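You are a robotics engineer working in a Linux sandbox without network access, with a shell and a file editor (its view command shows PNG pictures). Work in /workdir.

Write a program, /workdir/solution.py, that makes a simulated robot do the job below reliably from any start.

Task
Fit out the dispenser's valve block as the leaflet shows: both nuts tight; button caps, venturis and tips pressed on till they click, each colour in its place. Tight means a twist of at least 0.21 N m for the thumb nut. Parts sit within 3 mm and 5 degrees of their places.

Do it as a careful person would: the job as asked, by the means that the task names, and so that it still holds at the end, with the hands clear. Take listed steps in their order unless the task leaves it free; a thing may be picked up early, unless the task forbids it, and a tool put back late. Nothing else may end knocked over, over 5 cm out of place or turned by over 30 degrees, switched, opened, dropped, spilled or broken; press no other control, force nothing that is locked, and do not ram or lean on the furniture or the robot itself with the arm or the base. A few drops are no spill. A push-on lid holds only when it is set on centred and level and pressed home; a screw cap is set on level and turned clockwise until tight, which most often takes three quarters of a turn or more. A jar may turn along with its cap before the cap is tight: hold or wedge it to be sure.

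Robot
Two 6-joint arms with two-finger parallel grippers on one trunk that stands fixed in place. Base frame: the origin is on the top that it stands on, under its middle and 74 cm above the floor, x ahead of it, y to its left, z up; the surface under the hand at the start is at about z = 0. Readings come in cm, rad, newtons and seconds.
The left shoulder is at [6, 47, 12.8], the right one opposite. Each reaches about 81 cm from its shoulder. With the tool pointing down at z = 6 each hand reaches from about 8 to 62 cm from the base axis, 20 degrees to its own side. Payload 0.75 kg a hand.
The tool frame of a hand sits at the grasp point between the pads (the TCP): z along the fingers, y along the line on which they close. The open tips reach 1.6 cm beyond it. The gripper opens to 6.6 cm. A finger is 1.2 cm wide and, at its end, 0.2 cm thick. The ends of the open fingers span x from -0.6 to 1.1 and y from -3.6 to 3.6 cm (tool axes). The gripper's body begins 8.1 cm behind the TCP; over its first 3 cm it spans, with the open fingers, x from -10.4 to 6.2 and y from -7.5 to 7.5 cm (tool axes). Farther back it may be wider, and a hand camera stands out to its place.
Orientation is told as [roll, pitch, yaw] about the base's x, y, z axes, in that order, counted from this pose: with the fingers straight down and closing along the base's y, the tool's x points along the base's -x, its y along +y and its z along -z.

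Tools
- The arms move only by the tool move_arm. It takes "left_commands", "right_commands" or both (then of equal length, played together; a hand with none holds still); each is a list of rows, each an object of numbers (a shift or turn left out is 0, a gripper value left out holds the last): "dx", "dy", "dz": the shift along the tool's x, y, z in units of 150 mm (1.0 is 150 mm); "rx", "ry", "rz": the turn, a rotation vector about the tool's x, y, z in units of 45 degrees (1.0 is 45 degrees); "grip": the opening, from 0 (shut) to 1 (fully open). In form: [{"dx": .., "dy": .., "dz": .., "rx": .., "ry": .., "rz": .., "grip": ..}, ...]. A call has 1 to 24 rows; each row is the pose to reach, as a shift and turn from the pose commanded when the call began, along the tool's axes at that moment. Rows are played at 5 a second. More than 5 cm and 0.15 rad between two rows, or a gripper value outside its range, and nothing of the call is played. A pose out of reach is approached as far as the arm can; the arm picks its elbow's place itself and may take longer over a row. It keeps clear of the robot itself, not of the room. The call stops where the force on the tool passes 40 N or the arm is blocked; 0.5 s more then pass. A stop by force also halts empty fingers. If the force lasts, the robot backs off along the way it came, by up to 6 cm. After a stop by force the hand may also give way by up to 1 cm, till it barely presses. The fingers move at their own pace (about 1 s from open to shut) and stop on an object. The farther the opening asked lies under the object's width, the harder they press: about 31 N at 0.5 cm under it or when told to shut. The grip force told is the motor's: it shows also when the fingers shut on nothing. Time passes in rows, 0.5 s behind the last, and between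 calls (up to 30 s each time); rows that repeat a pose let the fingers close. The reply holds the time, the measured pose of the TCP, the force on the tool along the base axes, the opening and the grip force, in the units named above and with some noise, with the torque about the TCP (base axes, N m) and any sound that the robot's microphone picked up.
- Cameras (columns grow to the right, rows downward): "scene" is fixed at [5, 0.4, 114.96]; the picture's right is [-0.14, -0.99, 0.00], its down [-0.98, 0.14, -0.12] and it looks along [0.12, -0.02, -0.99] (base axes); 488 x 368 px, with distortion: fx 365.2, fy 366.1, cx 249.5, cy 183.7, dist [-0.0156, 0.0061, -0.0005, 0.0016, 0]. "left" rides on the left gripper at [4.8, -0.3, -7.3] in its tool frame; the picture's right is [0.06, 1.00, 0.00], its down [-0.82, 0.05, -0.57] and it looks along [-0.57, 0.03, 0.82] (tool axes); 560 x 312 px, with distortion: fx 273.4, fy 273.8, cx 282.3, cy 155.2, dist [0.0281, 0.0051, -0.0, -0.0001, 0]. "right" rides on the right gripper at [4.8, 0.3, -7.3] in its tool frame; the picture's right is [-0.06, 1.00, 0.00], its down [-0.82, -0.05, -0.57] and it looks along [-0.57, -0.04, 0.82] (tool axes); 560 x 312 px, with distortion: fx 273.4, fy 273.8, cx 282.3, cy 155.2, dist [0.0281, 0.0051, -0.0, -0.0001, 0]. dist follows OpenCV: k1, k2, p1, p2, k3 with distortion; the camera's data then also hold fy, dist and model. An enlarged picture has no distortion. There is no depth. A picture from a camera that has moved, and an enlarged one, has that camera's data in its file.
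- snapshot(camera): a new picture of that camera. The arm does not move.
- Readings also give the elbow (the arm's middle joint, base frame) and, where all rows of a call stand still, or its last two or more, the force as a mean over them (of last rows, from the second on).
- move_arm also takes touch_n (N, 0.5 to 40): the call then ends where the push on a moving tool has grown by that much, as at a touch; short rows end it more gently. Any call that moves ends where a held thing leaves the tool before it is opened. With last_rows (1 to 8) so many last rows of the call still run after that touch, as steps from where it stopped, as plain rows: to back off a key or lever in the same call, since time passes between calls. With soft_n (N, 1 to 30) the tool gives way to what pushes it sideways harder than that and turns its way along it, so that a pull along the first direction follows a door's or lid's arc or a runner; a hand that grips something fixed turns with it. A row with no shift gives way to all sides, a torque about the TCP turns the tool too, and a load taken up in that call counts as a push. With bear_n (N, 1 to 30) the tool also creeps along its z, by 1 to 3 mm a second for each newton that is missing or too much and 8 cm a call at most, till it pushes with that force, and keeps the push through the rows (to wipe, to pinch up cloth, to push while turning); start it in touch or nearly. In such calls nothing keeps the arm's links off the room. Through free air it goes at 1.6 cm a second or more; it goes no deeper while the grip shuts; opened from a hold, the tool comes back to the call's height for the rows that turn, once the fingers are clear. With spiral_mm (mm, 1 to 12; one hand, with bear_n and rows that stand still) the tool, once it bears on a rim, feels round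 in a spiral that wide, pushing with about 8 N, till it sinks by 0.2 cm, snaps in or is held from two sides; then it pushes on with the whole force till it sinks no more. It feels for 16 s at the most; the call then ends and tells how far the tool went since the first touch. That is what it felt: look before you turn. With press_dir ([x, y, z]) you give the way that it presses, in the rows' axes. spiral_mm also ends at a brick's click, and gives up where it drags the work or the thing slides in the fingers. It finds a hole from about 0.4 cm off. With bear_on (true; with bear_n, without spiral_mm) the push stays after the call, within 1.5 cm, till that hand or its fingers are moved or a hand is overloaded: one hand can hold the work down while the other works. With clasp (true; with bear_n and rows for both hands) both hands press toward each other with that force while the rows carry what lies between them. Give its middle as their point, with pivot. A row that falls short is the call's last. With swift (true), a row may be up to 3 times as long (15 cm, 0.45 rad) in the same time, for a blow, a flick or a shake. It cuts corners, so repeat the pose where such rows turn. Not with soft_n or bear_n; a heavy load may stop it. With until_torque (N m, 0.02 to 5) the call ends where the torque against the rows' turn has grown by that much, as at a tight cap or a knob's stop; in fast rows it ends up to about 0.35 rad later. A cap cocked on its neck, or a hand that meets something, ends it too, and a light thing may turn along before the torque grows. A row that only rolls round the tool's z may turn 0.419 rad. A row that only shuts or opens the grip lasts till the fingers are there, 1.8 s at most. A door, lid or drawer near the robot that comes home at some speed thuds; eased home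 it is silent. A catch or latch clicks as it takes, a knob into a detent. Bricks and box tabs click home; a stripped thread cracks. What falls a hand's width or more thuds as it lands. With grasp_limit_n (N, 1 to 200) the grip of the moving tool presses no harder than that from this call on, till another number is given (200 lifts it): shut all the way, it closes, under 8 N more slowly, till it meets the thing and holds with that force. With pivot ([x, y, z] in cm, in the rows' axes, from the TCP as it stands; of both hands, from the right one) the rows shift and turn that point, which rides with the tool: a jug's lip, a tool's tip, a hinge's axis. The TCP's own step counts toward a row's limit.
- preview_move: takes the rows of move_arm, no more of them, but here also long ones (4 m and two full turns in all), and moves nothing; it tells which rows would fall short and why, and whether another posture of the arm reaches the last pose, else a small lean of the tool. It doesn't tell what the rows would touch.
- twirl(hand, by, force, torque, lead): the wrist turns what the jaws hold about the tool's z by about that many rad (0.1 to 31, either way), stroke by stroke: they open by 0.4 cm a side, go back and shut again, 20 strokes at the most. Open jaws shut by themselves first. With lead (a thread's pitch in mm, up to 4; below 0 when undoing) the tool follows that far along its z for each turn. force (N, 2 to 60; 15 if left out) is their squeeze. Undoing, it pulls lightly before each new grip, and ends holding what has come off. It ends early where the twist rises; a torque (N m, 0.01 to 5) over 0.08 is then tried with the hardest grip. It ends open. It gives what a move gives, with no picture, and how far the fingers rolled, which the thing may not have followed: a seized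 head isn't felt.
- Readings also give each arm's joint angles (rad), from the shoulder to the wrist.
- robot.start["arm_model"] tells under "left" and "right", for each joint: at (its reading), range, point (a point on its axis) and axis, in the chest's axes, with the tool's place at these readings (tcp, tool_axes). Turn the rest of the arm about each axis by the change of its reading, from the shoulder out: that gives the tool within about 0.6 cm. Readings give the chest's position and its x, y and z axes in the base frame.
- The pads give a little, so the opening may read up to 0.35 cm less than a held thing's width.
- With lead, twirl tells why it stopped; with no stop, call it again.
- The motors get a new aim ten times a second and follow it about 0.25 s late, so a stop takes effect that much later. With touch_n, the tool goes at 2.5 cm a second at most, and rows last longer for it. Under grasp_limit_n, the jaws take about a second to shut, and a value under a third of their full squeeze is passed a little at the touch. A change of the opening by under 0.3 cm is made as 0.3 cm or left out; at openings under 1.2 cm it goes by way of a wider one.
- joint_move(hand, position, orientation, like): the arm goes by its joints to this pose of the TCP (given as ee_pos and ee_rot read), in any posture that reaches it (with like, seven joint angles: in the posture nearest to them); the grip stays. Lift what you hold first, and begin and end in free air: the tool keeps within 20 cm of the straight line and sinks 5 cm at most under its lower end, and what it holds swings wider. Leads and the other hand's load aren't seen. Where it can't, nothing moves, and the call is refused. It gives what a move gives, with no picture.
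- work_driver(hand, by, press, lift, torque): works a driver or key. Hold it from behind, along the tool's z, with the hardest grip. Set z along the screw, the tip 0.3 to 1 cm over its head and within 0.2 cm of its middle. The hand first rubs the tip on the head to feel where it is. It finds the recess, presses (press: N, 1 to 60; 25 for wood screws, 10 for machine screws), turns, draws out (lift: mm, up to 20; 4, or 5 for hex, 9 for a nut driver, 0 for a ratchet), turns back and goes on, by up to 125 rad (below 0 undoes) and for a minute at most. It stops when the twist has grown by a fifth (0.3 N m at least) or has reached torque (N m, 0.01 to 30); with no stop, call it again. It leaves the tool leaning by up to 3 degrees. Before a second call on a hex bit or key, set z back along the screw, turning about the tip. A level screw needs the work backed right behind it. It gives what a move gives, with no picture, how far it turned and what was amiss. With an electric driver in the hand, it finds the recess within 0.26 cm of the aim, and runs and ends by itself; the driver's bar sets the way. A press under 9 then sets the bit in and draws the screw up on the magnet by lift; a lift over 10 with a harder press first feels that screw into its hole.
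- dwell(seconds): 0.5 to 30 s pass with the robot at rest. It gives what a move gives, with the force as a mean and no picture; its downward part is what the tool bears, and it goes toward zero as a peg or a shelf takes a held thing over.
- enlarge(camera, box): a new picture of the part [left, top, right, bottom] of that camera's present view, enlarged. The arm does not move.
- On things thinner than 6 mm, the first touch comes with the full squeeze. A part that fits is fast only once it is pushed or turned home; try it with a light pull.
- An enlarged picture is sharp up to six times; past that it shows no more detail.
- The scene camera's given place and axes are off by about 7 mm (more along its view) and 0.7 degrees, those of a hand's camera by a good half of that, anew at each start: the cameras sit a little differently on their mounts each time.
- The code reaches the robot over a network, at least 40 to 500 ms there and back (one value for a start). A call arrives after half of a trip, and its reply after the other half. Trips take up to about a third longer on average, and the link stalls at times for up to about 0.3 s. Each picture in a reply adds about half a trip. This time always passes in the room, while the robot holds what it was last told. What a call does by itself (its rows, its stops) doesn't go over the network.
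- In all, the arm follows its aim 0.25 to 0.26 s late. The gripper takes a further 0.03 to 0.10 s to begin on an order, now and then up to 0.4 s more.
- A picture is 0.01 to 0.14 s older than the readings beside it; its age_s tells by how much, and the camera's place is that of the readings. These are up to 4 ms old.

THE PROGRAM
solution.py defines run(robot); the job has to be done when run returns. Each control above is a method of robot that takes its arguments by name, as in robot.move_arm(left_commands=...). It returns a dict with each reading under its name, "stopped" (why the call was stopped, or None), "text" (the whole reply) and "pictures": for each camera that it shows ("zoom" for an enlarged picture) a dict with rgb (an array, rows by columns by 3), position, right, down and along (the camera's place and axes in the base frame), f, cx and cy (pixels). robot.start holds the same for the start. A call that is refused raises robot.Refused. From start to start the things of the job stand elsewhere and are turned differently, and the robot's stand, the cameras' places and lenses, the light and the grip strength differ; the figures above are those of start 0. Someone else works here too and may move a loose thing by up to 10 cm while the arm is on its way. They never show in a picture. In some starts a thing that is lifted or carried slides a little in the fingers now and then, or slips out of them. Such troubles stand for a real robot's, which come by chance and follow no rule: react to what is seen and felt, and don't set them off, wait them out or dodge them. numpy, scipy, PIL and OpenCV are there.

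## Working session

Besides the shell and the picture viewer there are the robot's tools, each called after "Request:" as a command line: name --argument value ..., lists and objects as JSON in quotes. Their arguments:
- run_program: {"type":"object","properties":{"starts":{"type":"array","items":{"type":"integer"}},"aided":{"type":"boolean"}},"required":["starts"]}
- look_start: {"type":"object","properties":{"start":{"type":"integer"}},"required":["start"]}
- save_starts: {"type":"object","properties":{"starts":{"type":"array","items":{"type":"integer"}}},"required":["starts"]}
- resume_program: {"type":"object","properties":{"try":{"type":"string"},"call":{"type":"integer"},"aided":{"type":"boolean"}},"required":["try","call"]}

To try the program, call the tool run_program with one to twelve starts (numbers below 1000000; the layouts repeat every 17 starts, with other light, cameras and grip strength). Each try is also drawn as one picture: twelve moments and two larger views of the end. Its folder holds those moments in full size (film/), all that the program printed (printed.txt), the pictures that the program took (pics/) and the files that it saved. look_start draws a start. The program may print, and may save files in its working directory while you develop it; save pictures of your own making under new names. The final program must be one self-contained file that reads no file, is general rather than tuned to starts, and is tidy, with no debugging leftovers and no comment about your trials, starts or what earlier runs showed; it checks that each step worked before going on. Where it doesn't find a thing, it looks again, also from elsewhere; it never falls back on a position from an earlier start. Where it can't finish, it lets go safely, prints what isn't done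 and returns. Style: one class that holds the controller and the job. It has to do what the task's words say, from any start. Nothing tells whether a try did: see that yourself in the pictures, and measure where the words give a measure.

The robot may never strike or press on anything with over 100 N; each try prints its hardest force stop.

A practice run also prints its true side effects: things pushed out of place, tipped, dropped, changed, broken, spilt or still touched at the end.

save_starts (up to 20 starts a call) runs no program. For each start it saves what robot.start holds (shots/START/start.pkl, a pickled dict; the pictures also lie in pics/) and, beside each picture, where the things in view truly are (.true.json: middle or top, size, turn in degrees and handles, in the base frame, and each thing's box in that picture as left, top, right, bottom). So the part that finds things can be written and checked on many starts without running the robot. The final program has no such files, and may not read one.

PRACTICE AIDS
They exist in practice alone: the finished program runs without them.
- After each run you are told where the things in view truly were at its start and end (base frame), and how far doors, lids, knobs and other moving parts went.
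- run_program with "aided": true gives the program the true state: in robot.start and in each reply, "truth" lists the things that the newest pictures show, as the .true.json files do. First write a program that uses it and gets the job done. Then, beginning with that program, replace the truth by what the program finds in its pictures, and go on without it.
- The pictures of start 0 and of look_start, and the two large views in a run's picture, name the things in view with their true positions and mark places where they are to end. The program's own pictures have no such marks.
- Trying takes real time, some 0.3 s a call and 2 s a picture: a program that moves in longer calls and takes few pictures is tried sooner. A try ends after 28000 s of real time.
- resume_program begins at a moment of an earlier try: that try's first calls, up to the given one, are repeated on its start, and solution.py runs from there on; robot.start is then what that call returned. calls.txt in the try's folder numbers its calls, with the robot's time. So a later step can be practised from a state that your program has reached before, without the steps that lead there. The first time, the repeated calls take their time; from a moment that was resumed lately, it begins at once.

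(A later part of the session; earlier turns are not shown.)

View /workdir/tmp/m0.png

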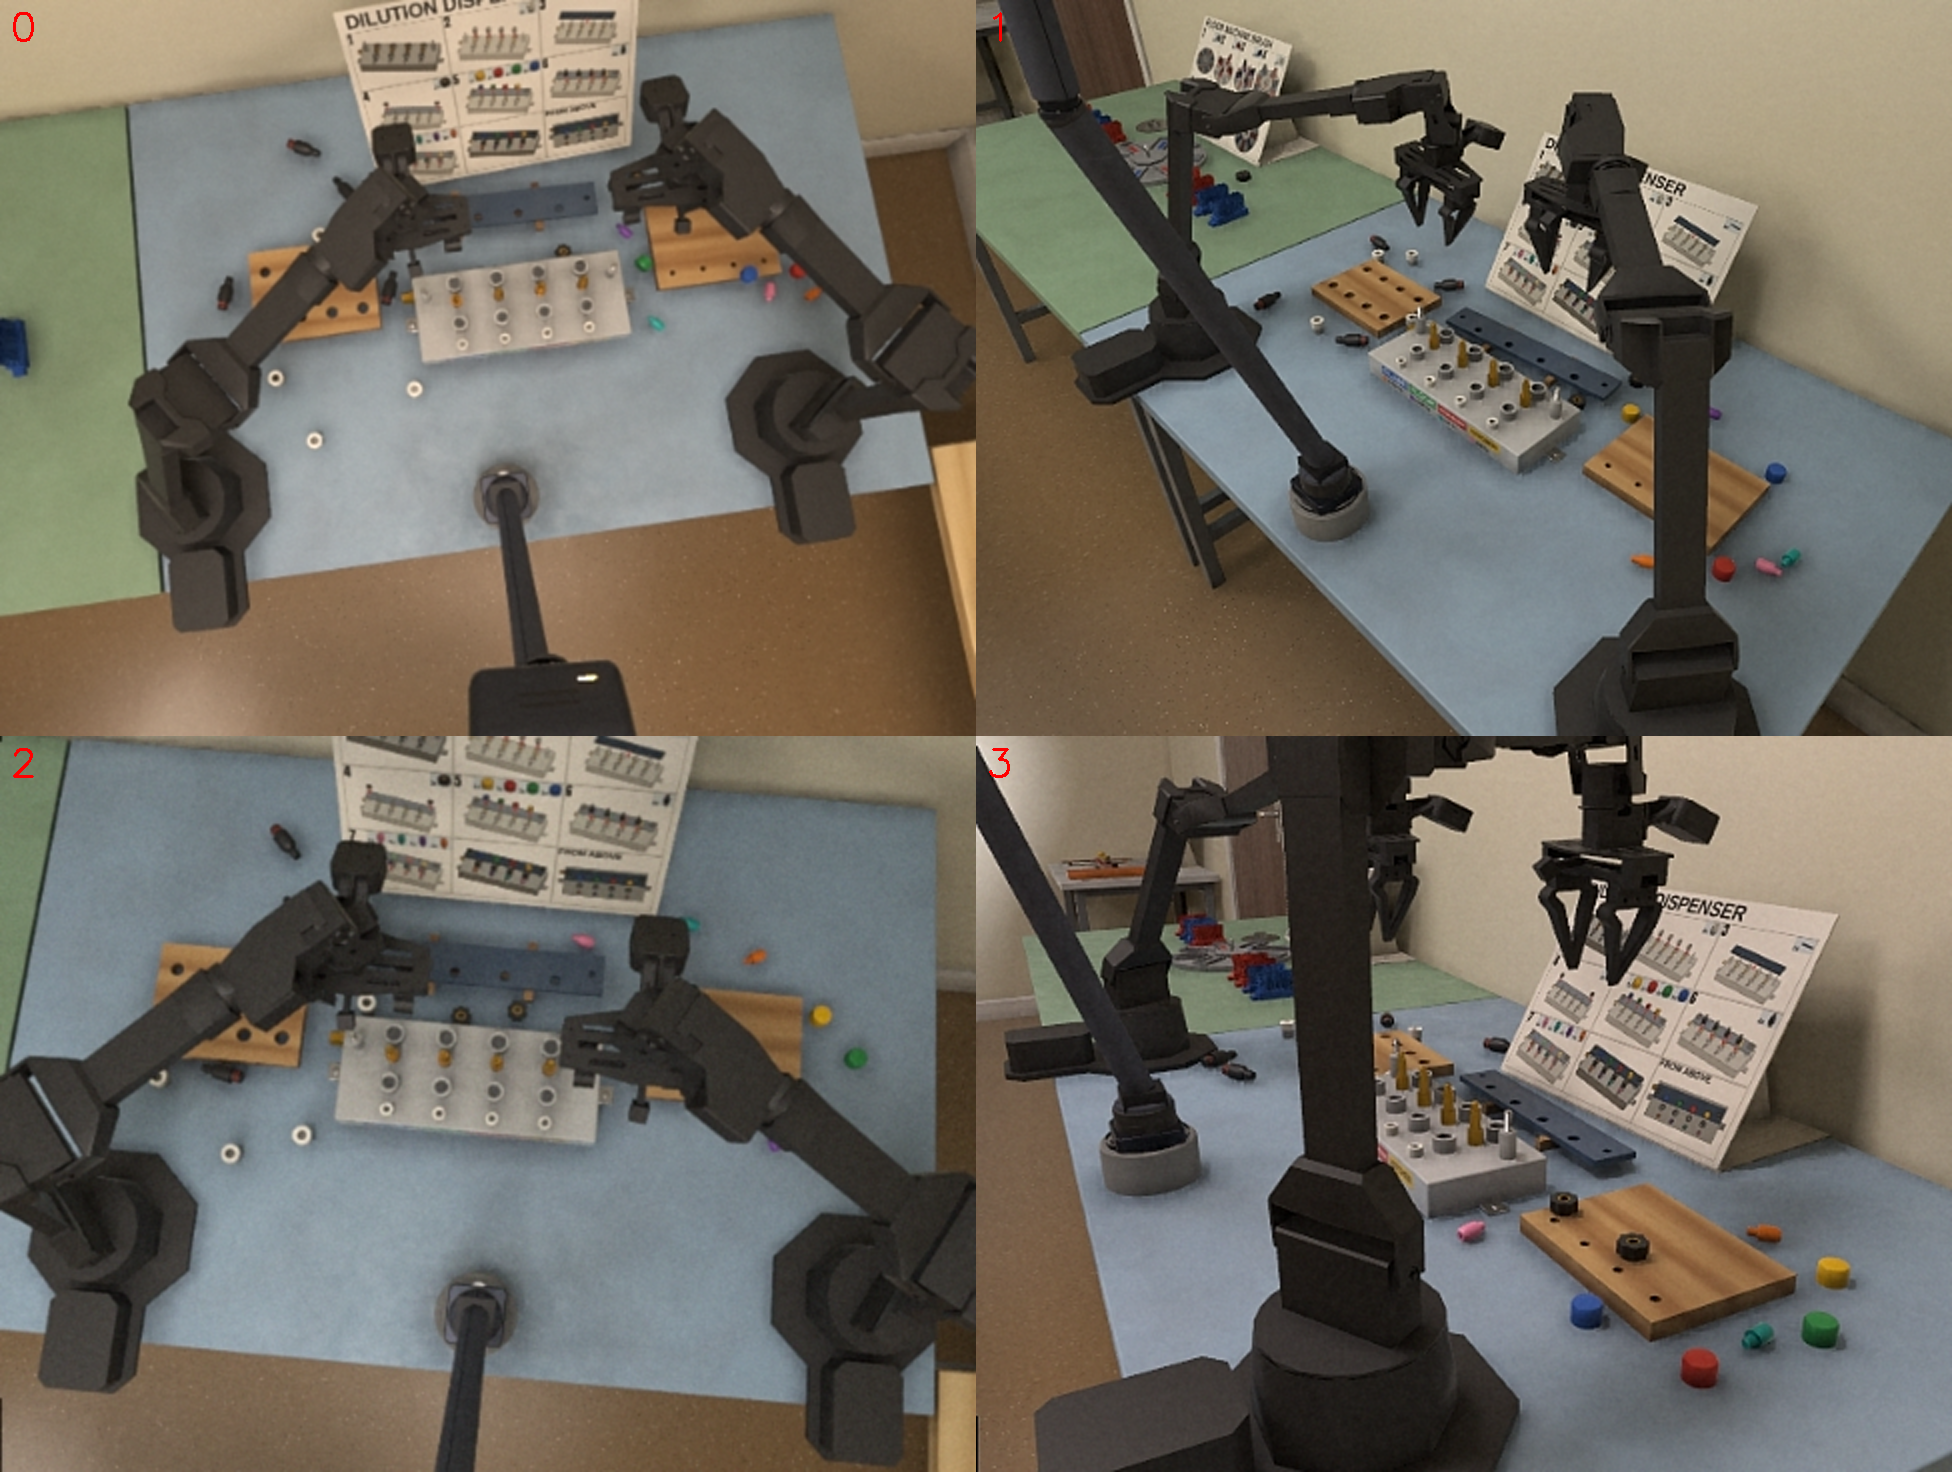

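View /workdir/tmp/m1.png

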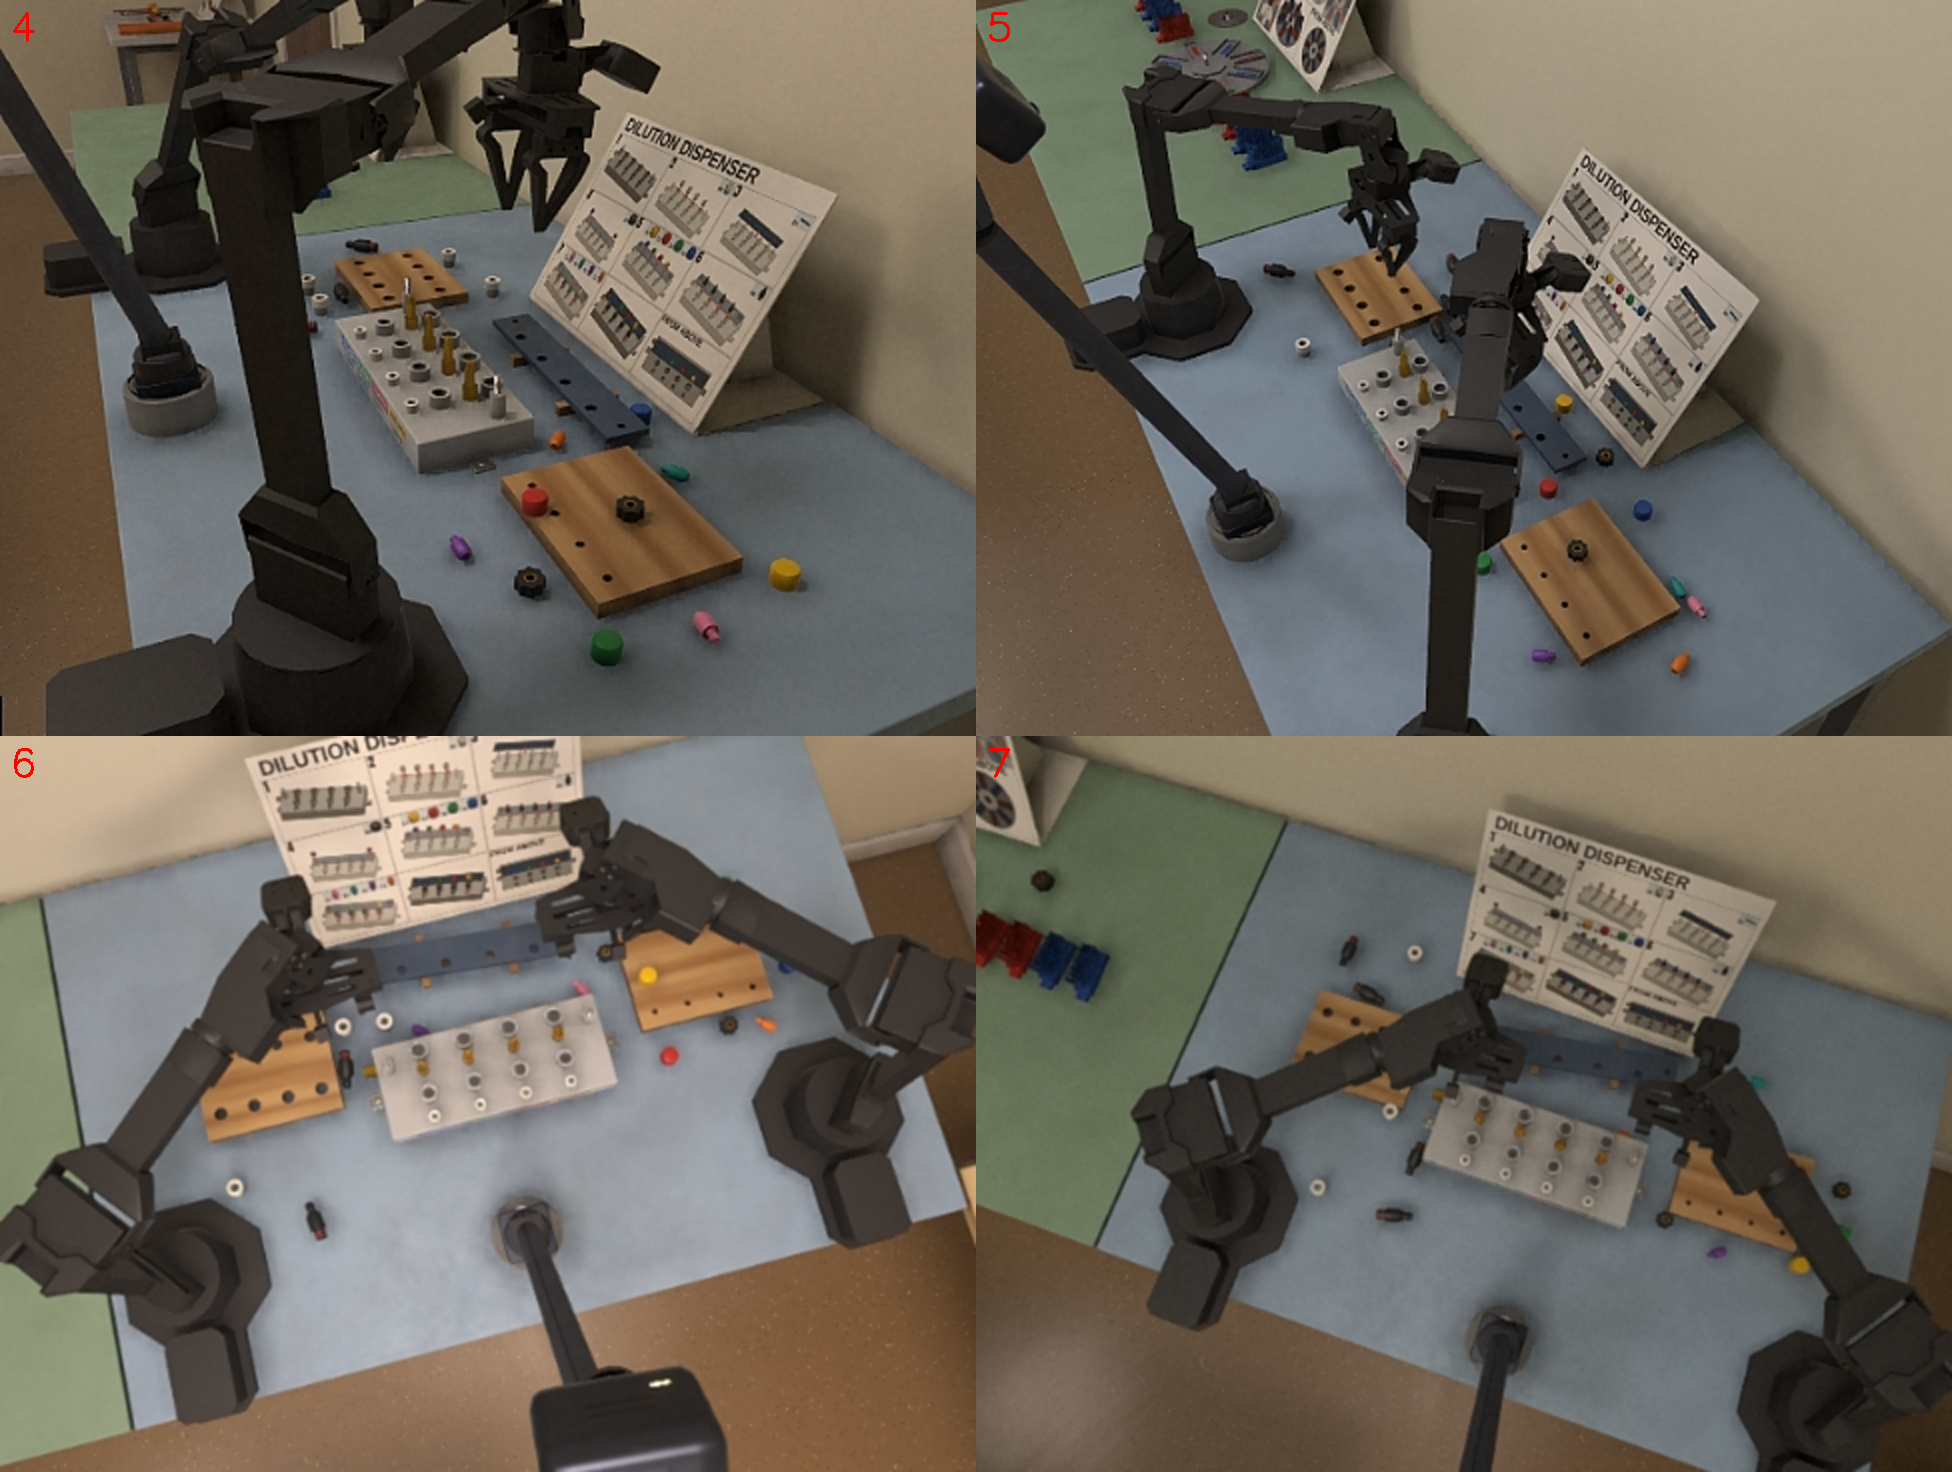

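View /workdir/tmp/m2.png

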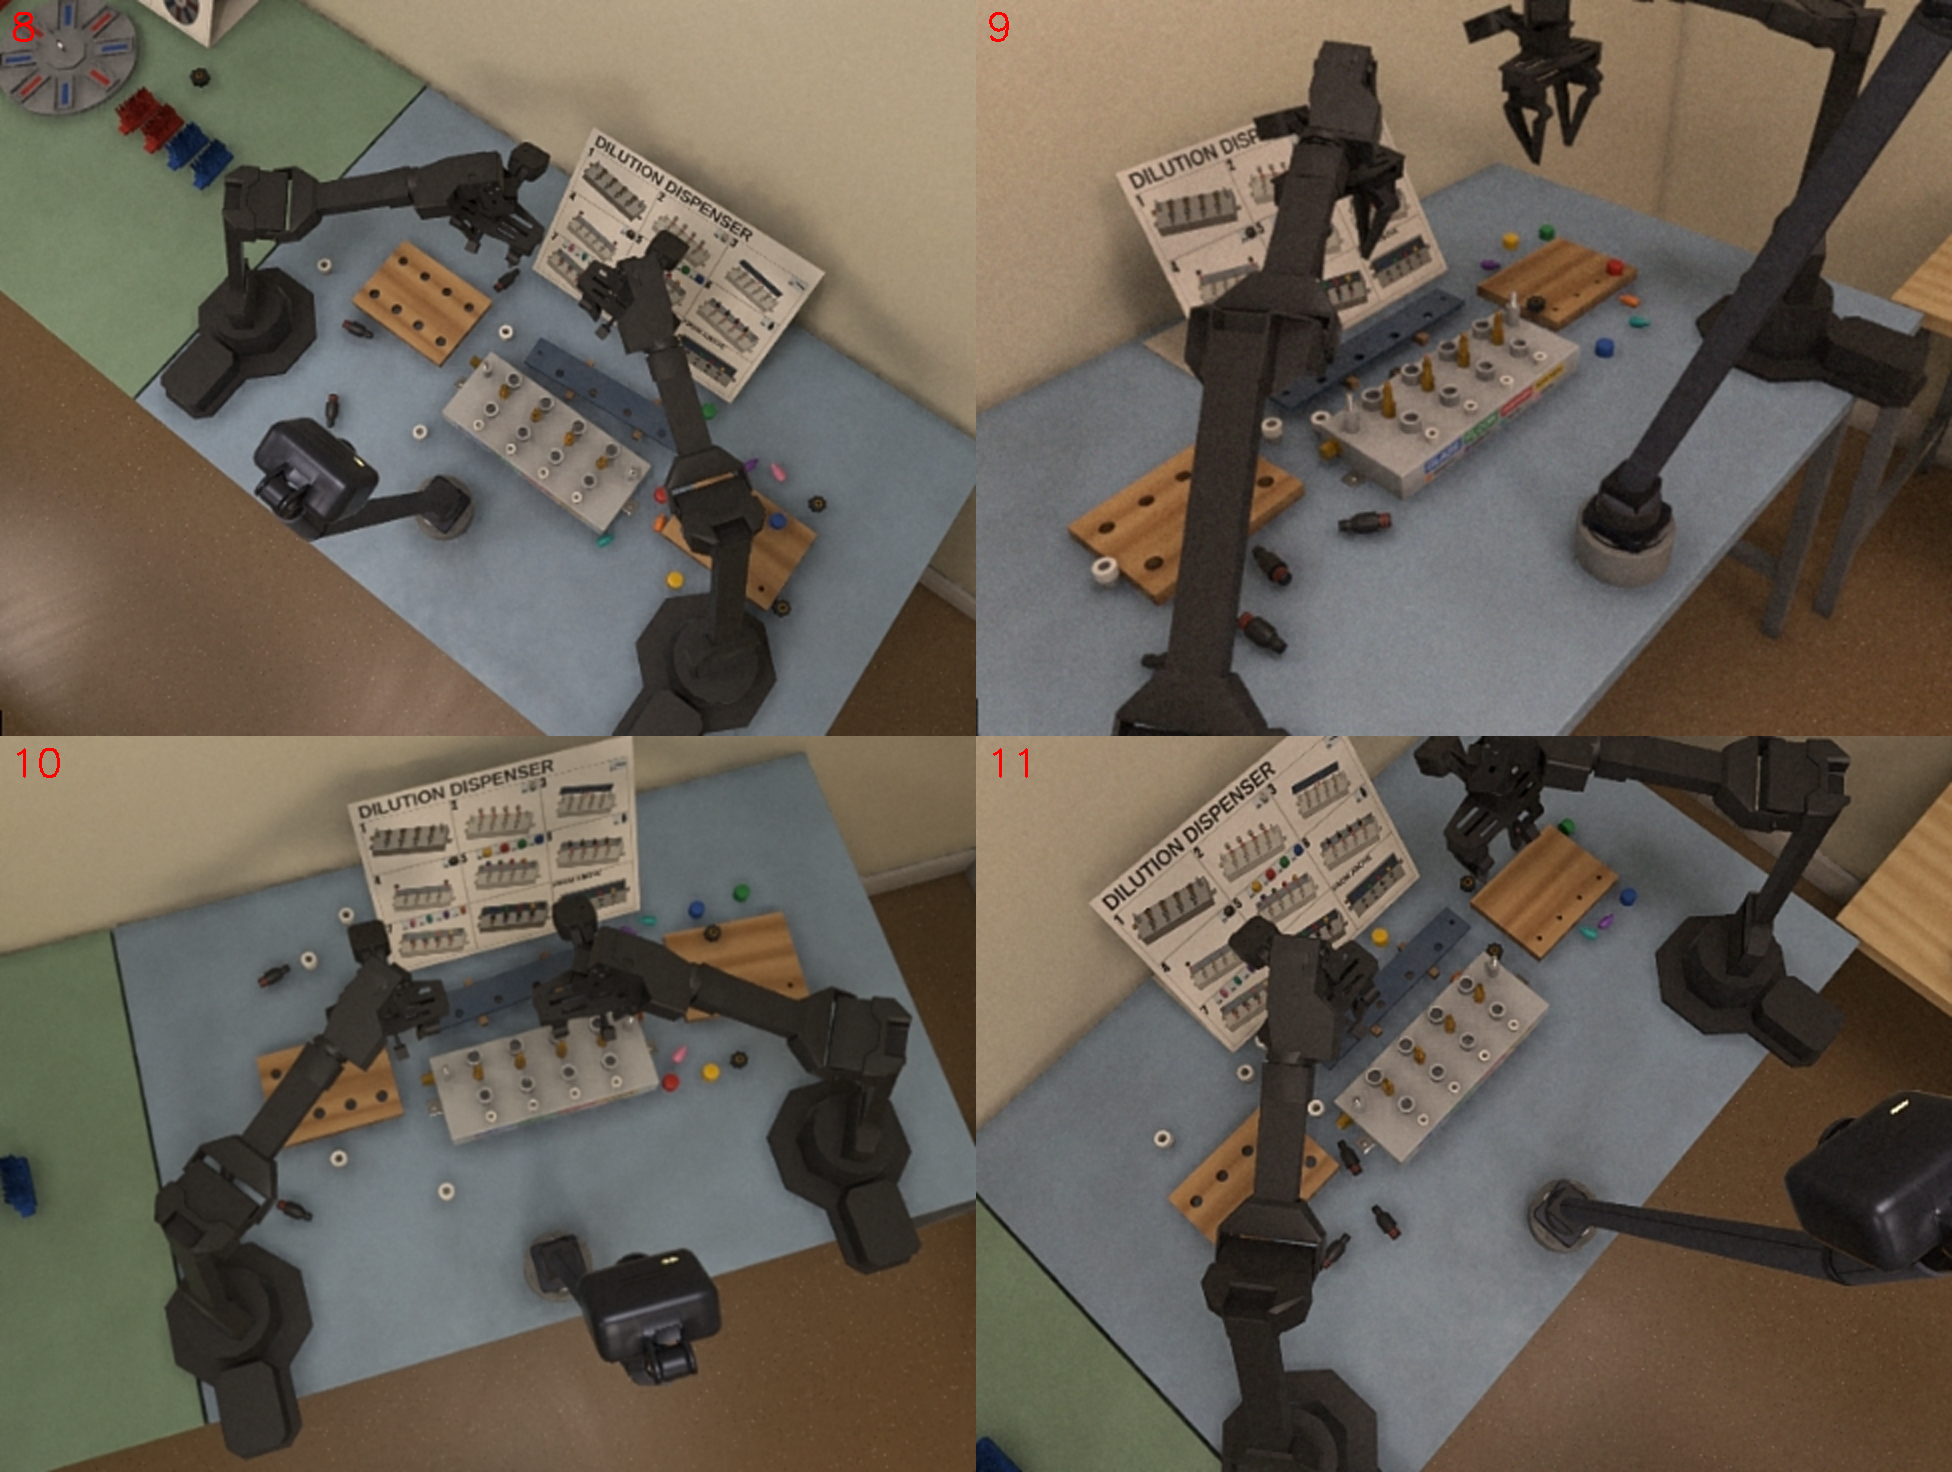

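View /workdir/tmp/m3.png

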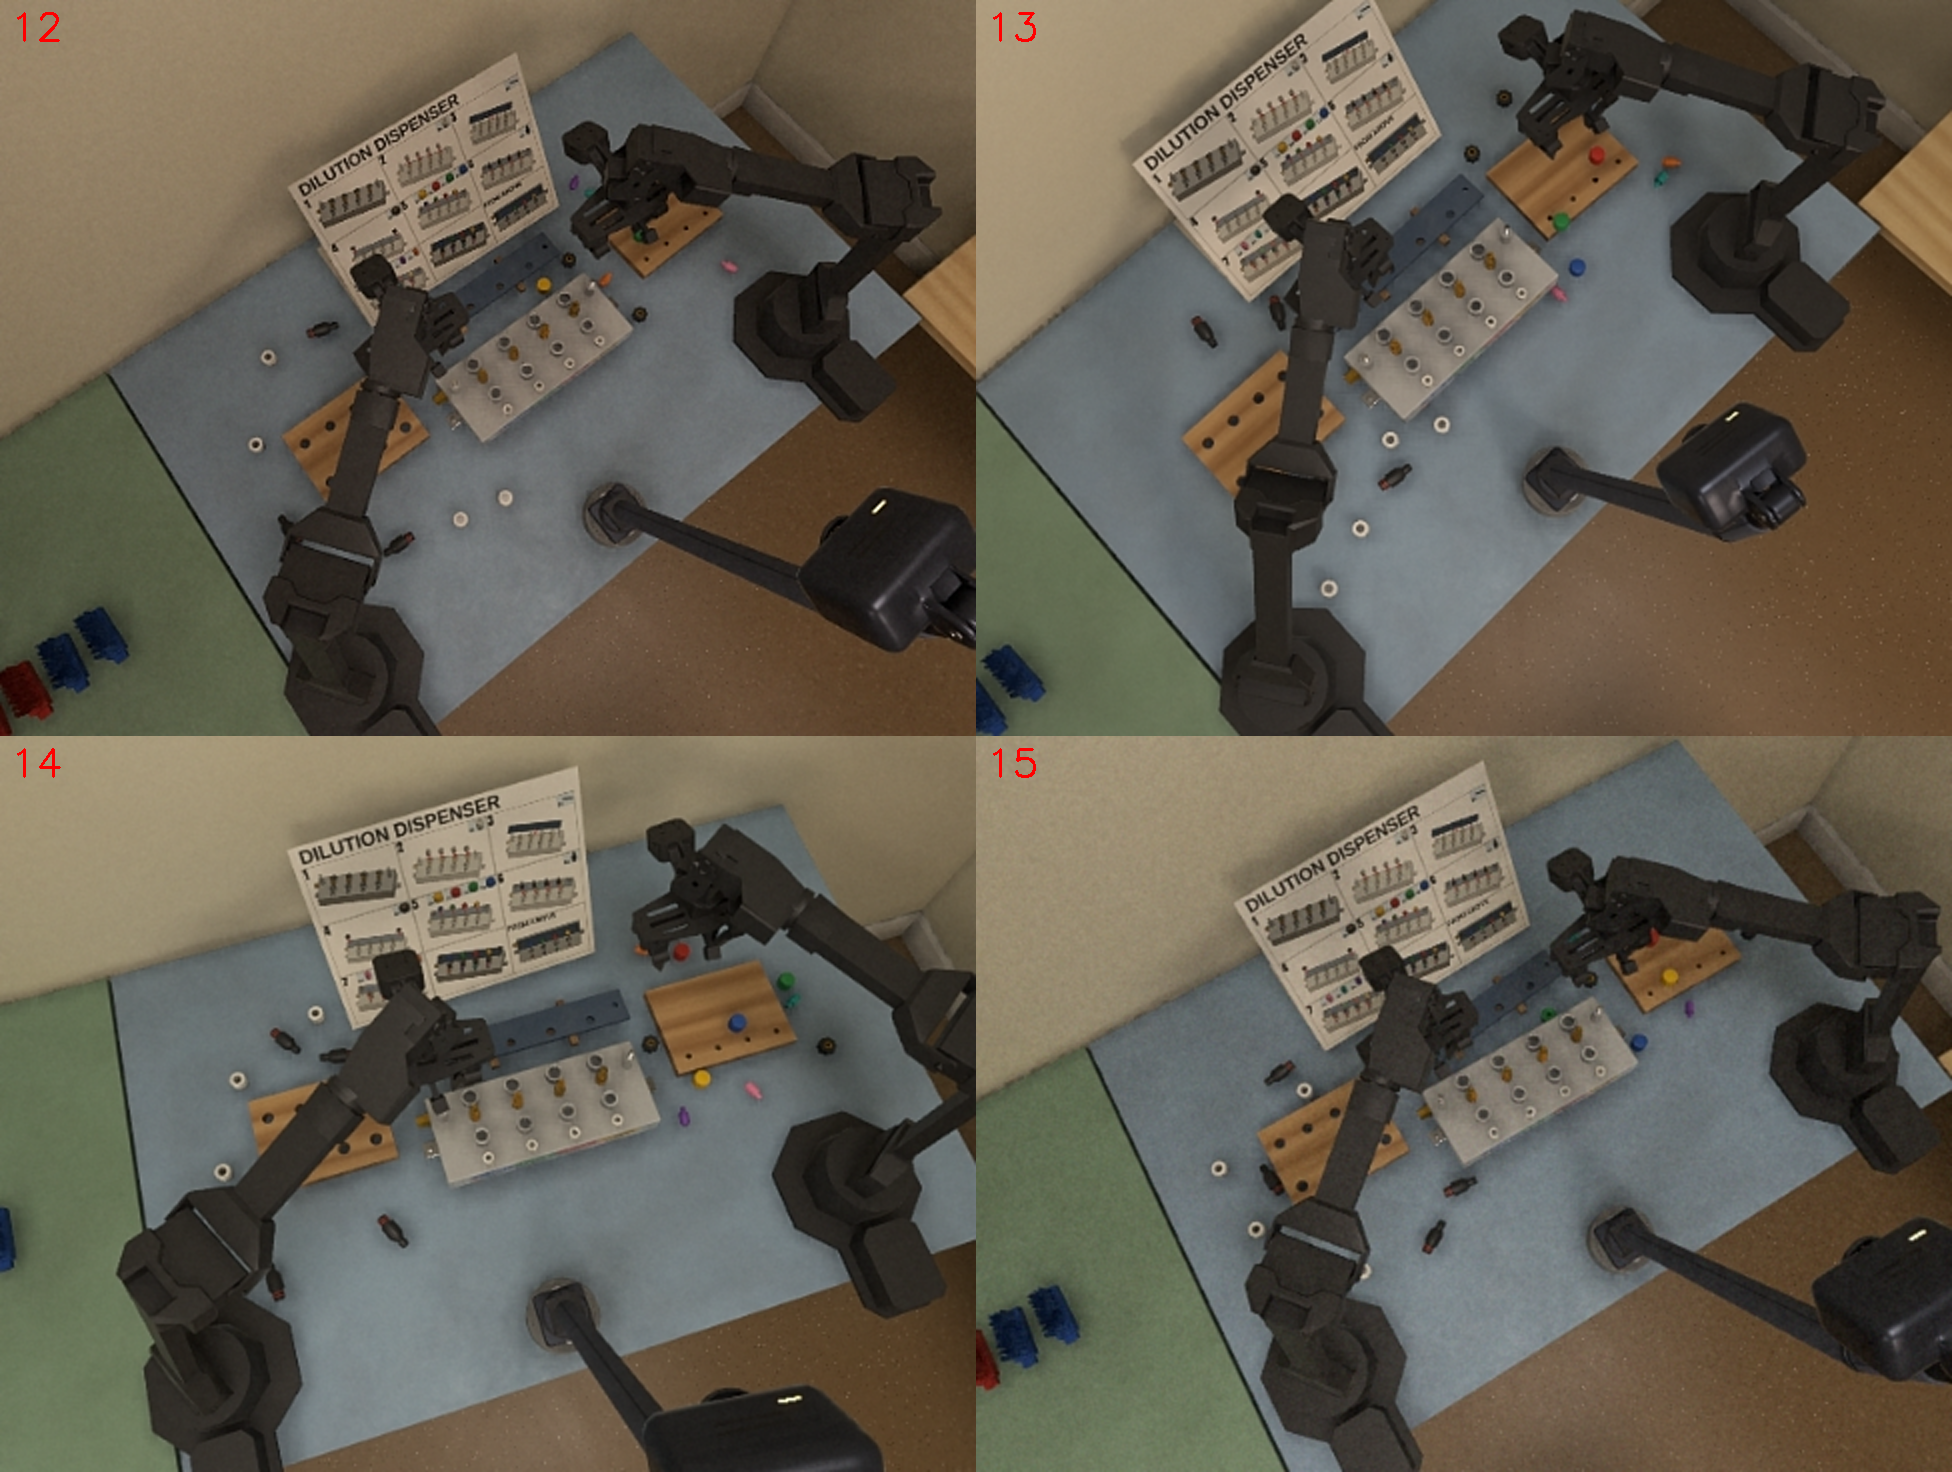

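```bash
cd /workdir && cat > tmp/tab.py <<'E'
import json,glob
from collections import defaultdict
keys=set()
for i in range(17):
    seen={}
    for c in ['scene','left','right']:
        d=json.load(open(f'shots/{i}/pics/000_{c}.true.json'))
        keys|=set(d)
        for t in d['things']:
            keys|=set(t)
            seen[(t['name'],tuple(t['centre']))]=t
    by=defaultdict(list)
    for (n,c),t in seen.items(): by[n].append(t)
    print('==',i)
    for n in sorted(by):
        print('  ',n[:8],' '.join(f"({t['centre'][0]:.0f},{t['centre'][1]:.0f},{t['centre'][2]} t{t['tilt']}"+(f" y{t['yaw']:.0f}" if 'plate' in n else '')+")" for t in by[n]))
print(keys)
E
python3 tmp/tab.py
```

```text
== 0
   button c (29,-43,2.7 t0) (34,-27,1.3 t89) (29,-52,0.9 t0)
   inlet st (12,28,1.4 t0) (45,24,1.4 t0) (18,12,1.4 t0) (23,33,1.4 t0)
   metering (25,-54,0.8 t90) (40,-25,0.8 t90) (24,-28,0.8 t90) (26,-47,0.8 t90)
   retainin (46,-5,1.8 t0 y-91)
   venturi (38,40,1.2 t90) (35,14,1.2 t90) (53,19,1.2 t90) (61,25,1.2 t90)
== 1
   button c (47,-38,0.9 t0) (44,-27,2.7 t0) (28,-42,0.9 t0)
   inlet st (35,24,1.4 t0) (50,41,1.4 t0) (23,35,1.4 t0) (45,46,1.4 t0)
   metering (22,-34,0.8 t90) (52,-25,0.8 t90) (35,-46,0.8 t90) (32,-45,0.7 t90)
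   retainin (43,4,1.8 t0 y-85)
   venturi (25,28,1.2 t90) (21,48,1.2 t90) (50,51,1.2 t90) (48,29,1.2 t90)
== 2
   button c (37,-16,0.9 t0) (37,-46,0.9 t0) (49,-22,0.9 t180)
   inlet st (20,24,1.4 t0) (17,33,1.4 t0) (26,44,1.4 t0) (38,18,1.4 t0)
   metering (49,-33,0.7 t90) (25,-36,0.7 t90) (53,-24,0.7 t90) (50,-10,0.7 t90)
   retainin (44,4,1.8 t0 y-90)
   venturi (51,20,1.2 t90) (27,36,1.2 t90) (50,29,1.2 t90) (60,32,1.2 t90)
== 3
   button c (26,-44,0.9 t0) (41,-55,0.9 t0) (30,-54,0.9 t0) (48,-49,0.9 t0)
   inlet st (28,46,1.4 t0) (45,32,1.4 t0) (34,13,1.4 t0)
   metering (48,-41,0.8 t90) (38,-8,0.7 t90) (36,-53,0.8 t90) (24,-28,0.7 t90)
   retainin (44,-6,1.8 t0 y-90)
   venturi (46,45,1.2 t90) (55,22,1.2 t90) (16,28,1.2 t90) (15,36,1.2 t90)
== 4
   button c (50,-23,0.9 t0) (28,-53,0.9 t0) (30,-35,2.7 t0) (47,-52,0.9 t0)
   inlet st (47,31,1.4 t0) (23,21,1.4 t0) (48,17,1.4 t0) (23,28,1.4 t0)
   metering (38,-24,0.8 t90) (22,-36,0.8 t90) (47,-34,0.8 t90) (36,-54,0.7 t90)
   retainin (45,-11,1.8 t0 y-91)
   venturi (35,42,1.2 t90) (18,15,1.2 t90) (27,24,1.2 t90)
== 5
   button c (49,-24,0.9 t0) (25,-20,0.9 t0) (40,-14,0.9 t0)
   inlet st (46,50,1.4 t0) (50,18,1.4 t0) (20,29,1.4 t0) (56,30,1.4 t0)
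   metering (40,-45,0.7 t90) (26,-36,0.8 t90) (46,-36,0.8 t90) (46,-40,0.7 t90)
   retainin (44,4,1.8 t0 y-90)
   venturi (24,50,1.2 t90) (46,27,1.2 t90) (41,22,1.2 t90) (51,36,1.2 t90)
== 6
   button c (28,-48,0.9 t0) (43,-43,0.9 t0) (20,-27,0.9 t0)
   inlet st (16,38,1.4 t0) (42,28,1.4 t0) (35,12,1.4 t0) (35,18,1.4 t0)
   metering (21,-42,0.7 t90) (32,7,0.8 t90) (43,-27,0.8 t90) (33,-17,0.8 t90)
   retainin (42,-2,1.8 t0 y-95)
   venturi (30,20,1.2 t90) (40,23,1.2 t90) (9,29,1.2 t90) (49,25,1.2 t90)
== 7
   button c (46,-20,0.9 t0) (32,-46,1.3 t90) (40,-34,2.7 t0) (26,-41,0.9 t0)
   inlet st (55,33,1.4 t0) (13,34,1.4 t0) (28,28,1.4 t0)
   metering (37,-10,0.7 t90) (23,-28,0.7 t90) (52,-27,0.8 t90) (51,-23,0.7 t90)
   retainin (46,2,1.8 t0 y-82)
   venturi (22,21,1.2 t90) (46,38,1.2 t90) (13,21,1.2 t90) (52,44,1.2 t90)
== 8
   button c (31,-44,2.7 t0) (40,-25,0.9 t0) (24,-27,0.9 t0) (13,-36,0.9 t0)
   inlet st (21,44,1.4 t0) (8,11,1.4 t0) (30,10,1.4 t0)
   metering (20,-29,0.7 t90) (37,-36,0.8 t90) (12,-24,0.8 t90) (38,-40,0.8 t90)
   retainin (32,-11,1.8 t0 y-85)
   venturi (16,32,1.2 t90) (44,43,1.2 t90) (39,17,1.2 t90) (2,26,1.2 t90)
== 9
   button c (22,-28,0.9 t0) (48,-50,0.9 t0) (31,-45,2.7 t0)
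   inlet st (38,8,1.4 t0) (41,13,1.4 t0) (36,38,1.4 t0) (48,13,1.4 t0)
   metering (26,-41,0.7 t90) (48,-36,0.7 t90) (22,-37,0.7 t90) (38,-11,0.8 t90)
   retainin (45,-7,1.8 t0 y-89)
   venturi (23,40,1.2 t90) (22,16,1.2 t90) (19,32,1.2 t90) (25,26,1.2 t90)
== 10
   button c (50,-39,0.9 t0) (50,-47,0.9 t0) (22,-25,0.9 t0)
   inlet st (58,24,1.4 t0) (24,27,1.4 t0) (64,17,1.4 t0) (15,13,1.4 t0)
   metering (35,-24,0.8 t90) (49,-27,0.7 t90) (50,-30,0.8 t90) (27,-28,0.7 t90)
   retainin (44,-6,1.8 t0 y-85)
   venturi (27,44,1.2 t90) (19,36,1.2 t90) (51,18,1.2 t90) (57,30,1.2 t90)
== 11
   button c (26,-48,0.9 t0) (42,-51,1.3 t90) (50,-7,0.9 t0) (51,-15,0.9 t0)
   inlet st (49,16,1.4 t0) (51,30,1.4 t0) (51,10,1.4 t0) (37,12,1.4 t0)
   metering (37,-18,0.7 t90) (26,-42,0.7 t90) (26,-38,0.8 t90)
   retainin (43,-9,1.8 t0 y-89)
   venturi (18,17,1.2 t90) (21,25,1.2 t90) (29,14,1.2 t90) (44,11,1.2 t90)
== 12
   button c (36,-36,2.7 t0) (41,-42,2.7 t0) (39,-16,0.9 t0)
   inlet st (15,20,1.4 t0) (13,12,1.4 t0) (45,40,1.4 t0) (57,30,1.4 t0)
   metering (33,-26,0.8 t90) (52,-35,0.8 t90) (48,-36,0.7 t90) (21,-46,0.7 t90)
   retainin (44,-6,1.8 t0 y-90)
   thumb nu (24,-27,0.8 t0)
   venturi (30,43,1.2 t90) (56,20,1.2 t90) (18,30,1.2 t90)
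== 13
   button c (22,-27,0.9 t0) (28,-30,2.7 t0) (33,-42,2.7 t0) (41,-53,0.9 t0)
   inlet st (15,25,1.4 t0) (18,6,1.4 t0) (22,13,1.4 t0) (12,34,1.4 t0)
   metering (24,-51,0.7 t90) (23,-48,0.7 t90) (20,-22,0.8 t90)
   retainin (43,-8,1.8 t0 y-89)
   thumb nu (51,-40,0.8 t0)
   venturi (17,16,1.2 t90) (55,23,1.1 t90) (49,12,1.2 t90)
== 14
   button c (34,-41,2.7 t0) (39,-52,0.9 t0) (50,-38,0.9 t0)
   inlet st (34,41,1.4 t0) (55,23,1.4 t0) (40,13,1.4 t0) (48,37,1.4 t0)
   metering (52,-32,0.7 t90) (23,-28,0.7 t90) (36,-52,0.8 t90) (23,-39,0.7 t90)
   retainin (43,-9,1.8 t0 y-90)
   venturi (18,20,1.2 t90) (52,28,1.2 t90) (16,38,1.2 t90) (48,21,1.2 t90)
== 15
   button c (26,-21,0.9 t0) (37,-10,0.9 t180) (40,-33,2.7 t0) (32,-31,2.7 t0)
   inlet st (46,31,1.4 t0) (42,49,1.4 t0) (16,36,1.4 t0) (30,48,1.4 t0)
   metering (42,-49,0.7 t90) (26,-32,0.7 t90) (48,-22,0.7 t90)
   retainin (43,-0,1.8 t0 y-83)
   venturi (36,42,1.2 t90) (15,24,1.2 t90) (20,17,1.2 t90) (51,33,1.2 t90)
== 16
   button c (46,-40,0.9 t0) (23,-27,0.9 t0) (24,-36,0.9 t0) (48,-25,0.9 t0)
   inlet st (36,23,1.4 t0) (52,37,1.4 t0) (22,24,1.4 t0)
   metering (36,-41,0.8 t90) (38,-11,0.8 t90) (51,-31,0.8 t90) (40,-16,0.8 t90)
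   retainin (44,4,1.8 t0 y-90)
   venturi (53,46,1.2 t90) (14,25,1.2 t90) (30,50,1.2 t90) (49,29,1.2 t90)
{'things', 'time_s', 'name', 'centre', 'size', 'yaw', 'foot_top_z', 'box', 'tilt'}
```

```bash
cd /workdir && cat > solution.py <<'E'
import numpy as np, pickle, time, inspect
from scipy.spatial.transform import Rotation as Rot
R0=np.diag([-1.,1,-1])
def pose(r,h): return np.array(r[h+'_ee_pos'],float), Rot.from_euler('xyz',r[h+'_ee_rot']).as_matrix()@R0
def run(robot):
    print([a for a in dir(robot) if not a.startswith('_')])
    s=robot.start
    print(s.keys()); print(s.get('truth'))
    t=time.time()
    r=robot.enlarge(camera='scene',box=[280,50,430,220]); print(time.time()-t, r['text'], r.keys(), {k:{a:(b if a!='rgb' else b.shape) for a,b in v.items()} for k,v in r['pictures'].items()})
    t=time.time()
    r=robot.move_arm(left_commands=[{'dz':0.1},{'dz':0.2}]); print(time.time()-t, r['text'], r.keys(), r['pictures'].keys())
    t=time.time()
    r=robot.joint_move(hand='left',position=[25,35,25],orientation=[0,0,0]); print(time.time()-t, r['text'])
    t=time.time()
    r=robot.joint_move(hand='right',position=[36,-10,22],orientation=[0,-0.45,0]); print(time.time()-t, r['text'])
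    r=robot.snapshot(camera='right'); print(r['text'])
    for box in [[140,40,420,196],[140,140,420,296],[0,0,560,312]]:
        t=time.time()
        r=robot.enlarge(camera='right',box=box); print(time.time()-t,{k:{a:(b if a!='rgb' else b.shape) for a,b in v.items()} for k,v in r['pictures'].items()})
    r=robot.joint_move(hand='right',position=[24,-10,14],orientation=[0,0,0]); print(r['text'])
    r=robot.snapshot(camera='right')
    print(r.get('truth'))
    r=robot.enlarge(camera='right',box=[0,0,560,312])
    r=robot.enlarge(camera='scene',box=[160,150,280,240])
    r=robot.enlarge(camera='scene',box=[290,90,410,180])
    r=robot.enlarge(camera='scene',box=[290,140,410,230])
    r=robot.preview_move(right_commands=[{'ry':1.0},{'ry':2.0},{'ry':-1.0},{'ry':-2.0}]); print(r)
E
```

```text
(no output)
```

Request:
run_program --starts '[4]' --aided true

```text
start 4: the program ran to its end; ended at 8 s after 15 calls; force stops 0; side effects: none; picture: runs/003_start4/film.png
truly, at the start (base frame, cm): inlet strainer middle [46.6, 30.6, 1.4], turned 136.0 degrees; inlet strainer middle [22.8, 20.6, 1.4], turned 104.0 degrees; inlet strainer middle [48.3, 16.9, 1.4], turned 81.0 degrees; inlet strainer middle [22.9, 28.4, 1.4], turned 3.0 degrees; retaining plate middle [45.4, -11.2, 1.8], turned -91.0 degrees; venturi middle [35.4, 42.4, 1.2], turned -39.0 degrees; metering tip middle [38.4, -23.6, 0.8], turned 104.0 degrees; button cap middle [49.6, -22.7, 0.9], turned 13.0 degrees; venturi middle [18.0, 14.8, 1.2], turned 78.0 degrees; metering tip middle [21.5, -36.3, 0.8], turned 158.0 degrees; button cap middle [27.7, -52.7, 0.9], turned -170.0 degrees; metering tip middle [46.7, -34.0, 0.8], turned 80.0 degrees; button cap middle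 [29.8, -35.1, 2.7], turned 0.0 degrees; venturi middle [27.0, 24.2, 1.2], turned 85.0 degrees; metering tip middle [36.5, -54.1, 0.7], turned -7.0 degrees; button cap middle [46.7, -51.6, 0.9], turned 128.0 degrees
truly, at the end (base frame, cm): inlet strainer middle [46.6, 30.6, 1.4], turned 136.0 degrees; inlet strainer middle [48.3, 16.9, 1.4], turned 81.0 degrees; retaining plate middle [45.4, -11.2, 1.8], turned -91.0 degrees; venturi middle [35.4, 42.4, 1.2], turned -39.0 degrees; metering tip middle [38.4, -23.6, 0.8], turned 104.0 degrees; button cap middle [49.6, -22.7, 0.9], turned 13.0 degrees; metering tip middle [21.5, -36.3, 0.8], turned 158.0 degrees; button cap middle [27.7, -52.7, 0.9], turned -170.0 degrees; venturi middle [16.2, 33.2, 1.2], turned 23.0 degrees; metering tip middle [46.7, -34.0, 0.8], turned 80.0 degrees; button cap middle [29.8, -35.1, 2.7], turned 0.0 degrees; venturi middle [27.0, 24.2, 1.2], turned 85.0 degrees; metering tip middle [36.5, -54.1, 0.7], turned -7.0 degrees; button cap middle [46.7, -51.6, 0.9], turned 128.0 degrees; thumb nut middle [37.6, -39.8, 2.6], turned 129.0 degrees; thumb nut middle [25.3, -43.4, 0.8], turned -110.0 degrees
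{'stopped': None, 'text': 'right hand would fall short: row 2, 3, 4 (row 2: joint 5 at its end (1 is at the shoulder); short by 0.1 cm and 0.122 rad; no clear posture reaches the last pose from here)', 'right hand would fall short': 'row 2, 3, 4 (row 2: joint 5 at its end (1 is at the shoulder); short by 0.1 cm and 0.122 rad; no clear posture reaches the last pose from here)', 'truth': [{'name': 'inlet strainer', 'centre': [46.6, 30.6, 1.4], 'size': [2.3, 2.2, 2.7], 'yaw': 136.0, 'tilt': 0, 'foot_top_z': [0.0, 2.7]}, {'name': 'inlet strainer', 'centre': [22.8, 20.6, 1.4], 'size': [2.3, 2.2, 2.7], 'yaw': 104.0, 'tilt': 0, 'foot_top_z': [0.0, 2.7]}, {'name': 'inlet strainer', 'centre': [48.3, 16.9, 1.4], 'size': [2.3, 2.2, 2.7], 'yaw': 81.0, 'tilt': 0, 'foot_top_z': [0.0, 2.7]}, {'name': 'inlet strainer', 'centre': [22.9, 28.4, 1.4], 'size': [2.3, 2.2, 2.7], 'yaw': 3.0, 'tilt': 0, 'foot_top_z': [0.0, 2.7]}, {'name': 'retaining plate', 'centre': [45.4, -11.2, 1.8], 'size': [32.4, 5.4, 0.8], 'yaw': -91.0, 'tilt': 0, 'foot_top_z': [1.4, 2.2]}, {'name': 'venturi', 'centre': [35.4, 42.4, 1.2], 'size': [2.3, 2.3, 5.6], 'yaw': -39.0, 'tilt': 90, 'foot_top_z': [0.0, 2.3]}, {'name': 'metering tip', 'centre': [38.4, -23.6, 0.8], 'size': [1.5, 1.5, 3.0], 'yaw': 104.0, 'tilt': 90, 'foot_top_z': [0.0, 1.5]}, {'name': 'button cap', 'centre': [49.6, -22.7, 0.9], 'size': [2.6, 2.6, 1.8], 'yaw': 13.0, 'tilt': 0, 'foot_top_z': [0.0, 1.8]}, {'name': 'venturi', 'centre': [18.0, 14.8, 1.2], 'size': [2.3, 2.3, 5.6], 'yaw': 78.0, 'tilt': 90, 'foot_top_z': [0.0, 2.3]}, {'name': 'metering tip', 'centre': [21.5, -36.3, 0.8], 'size': [1.5, 1.5, 3.0], 'yaw': 158.0, 'tilt': 90, 'foot_top_z': [0.0, 1.5]}, {'name': 'button cap', 'centre': [27.7, -52.7, 0.9], 'size': [2.6, 2.6, 1.8], 'yaw': -170.0, 'tilt':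 0, 'foot_top_z': [0.0, 1.8]}, {'name': 'metering tip', 'centre': [46.7, -34.0, 0.8], 'size': [1.5, 1.5, 3.0], 'yaw': 80.0, 'tilt': 90, 'foot_top_z': [0.0, 1.5]}, {'name': 'button cap', 'centre': [29.8, -35.1, 2.7], 'size': [2.6, 2.6, 1.8], 'yaw': 0.0, 'tilt': 0, 'foot_top_z': [1.8, 3.6]}, {'name': 'venturi', 'centre': [27.0, 24.2, 1.2], 'size': [2.3, 2.3, 5.6], 'yaw': 85.0, 'tilt': 90, 'foot_top_z': [0.0, 2.3]}, {'name': 'metering tip', 'centre': [36.5, -54.1, 0.7], 'size': [1.5, 1.5, 3.0], 'yaw': -7.0, 'tilt': 90, 'foot_top_z': [-0.1, 1.6]}, {'name': 'button cap', 'centre': [46.7, -51.6, 0.9], 'size': [2.6, 2.6, 1.8], 'yaw': 128.0, 'tilt': 0, 'foot_top_z': [0.0, 1.8]}], 'pictures': {}}
```

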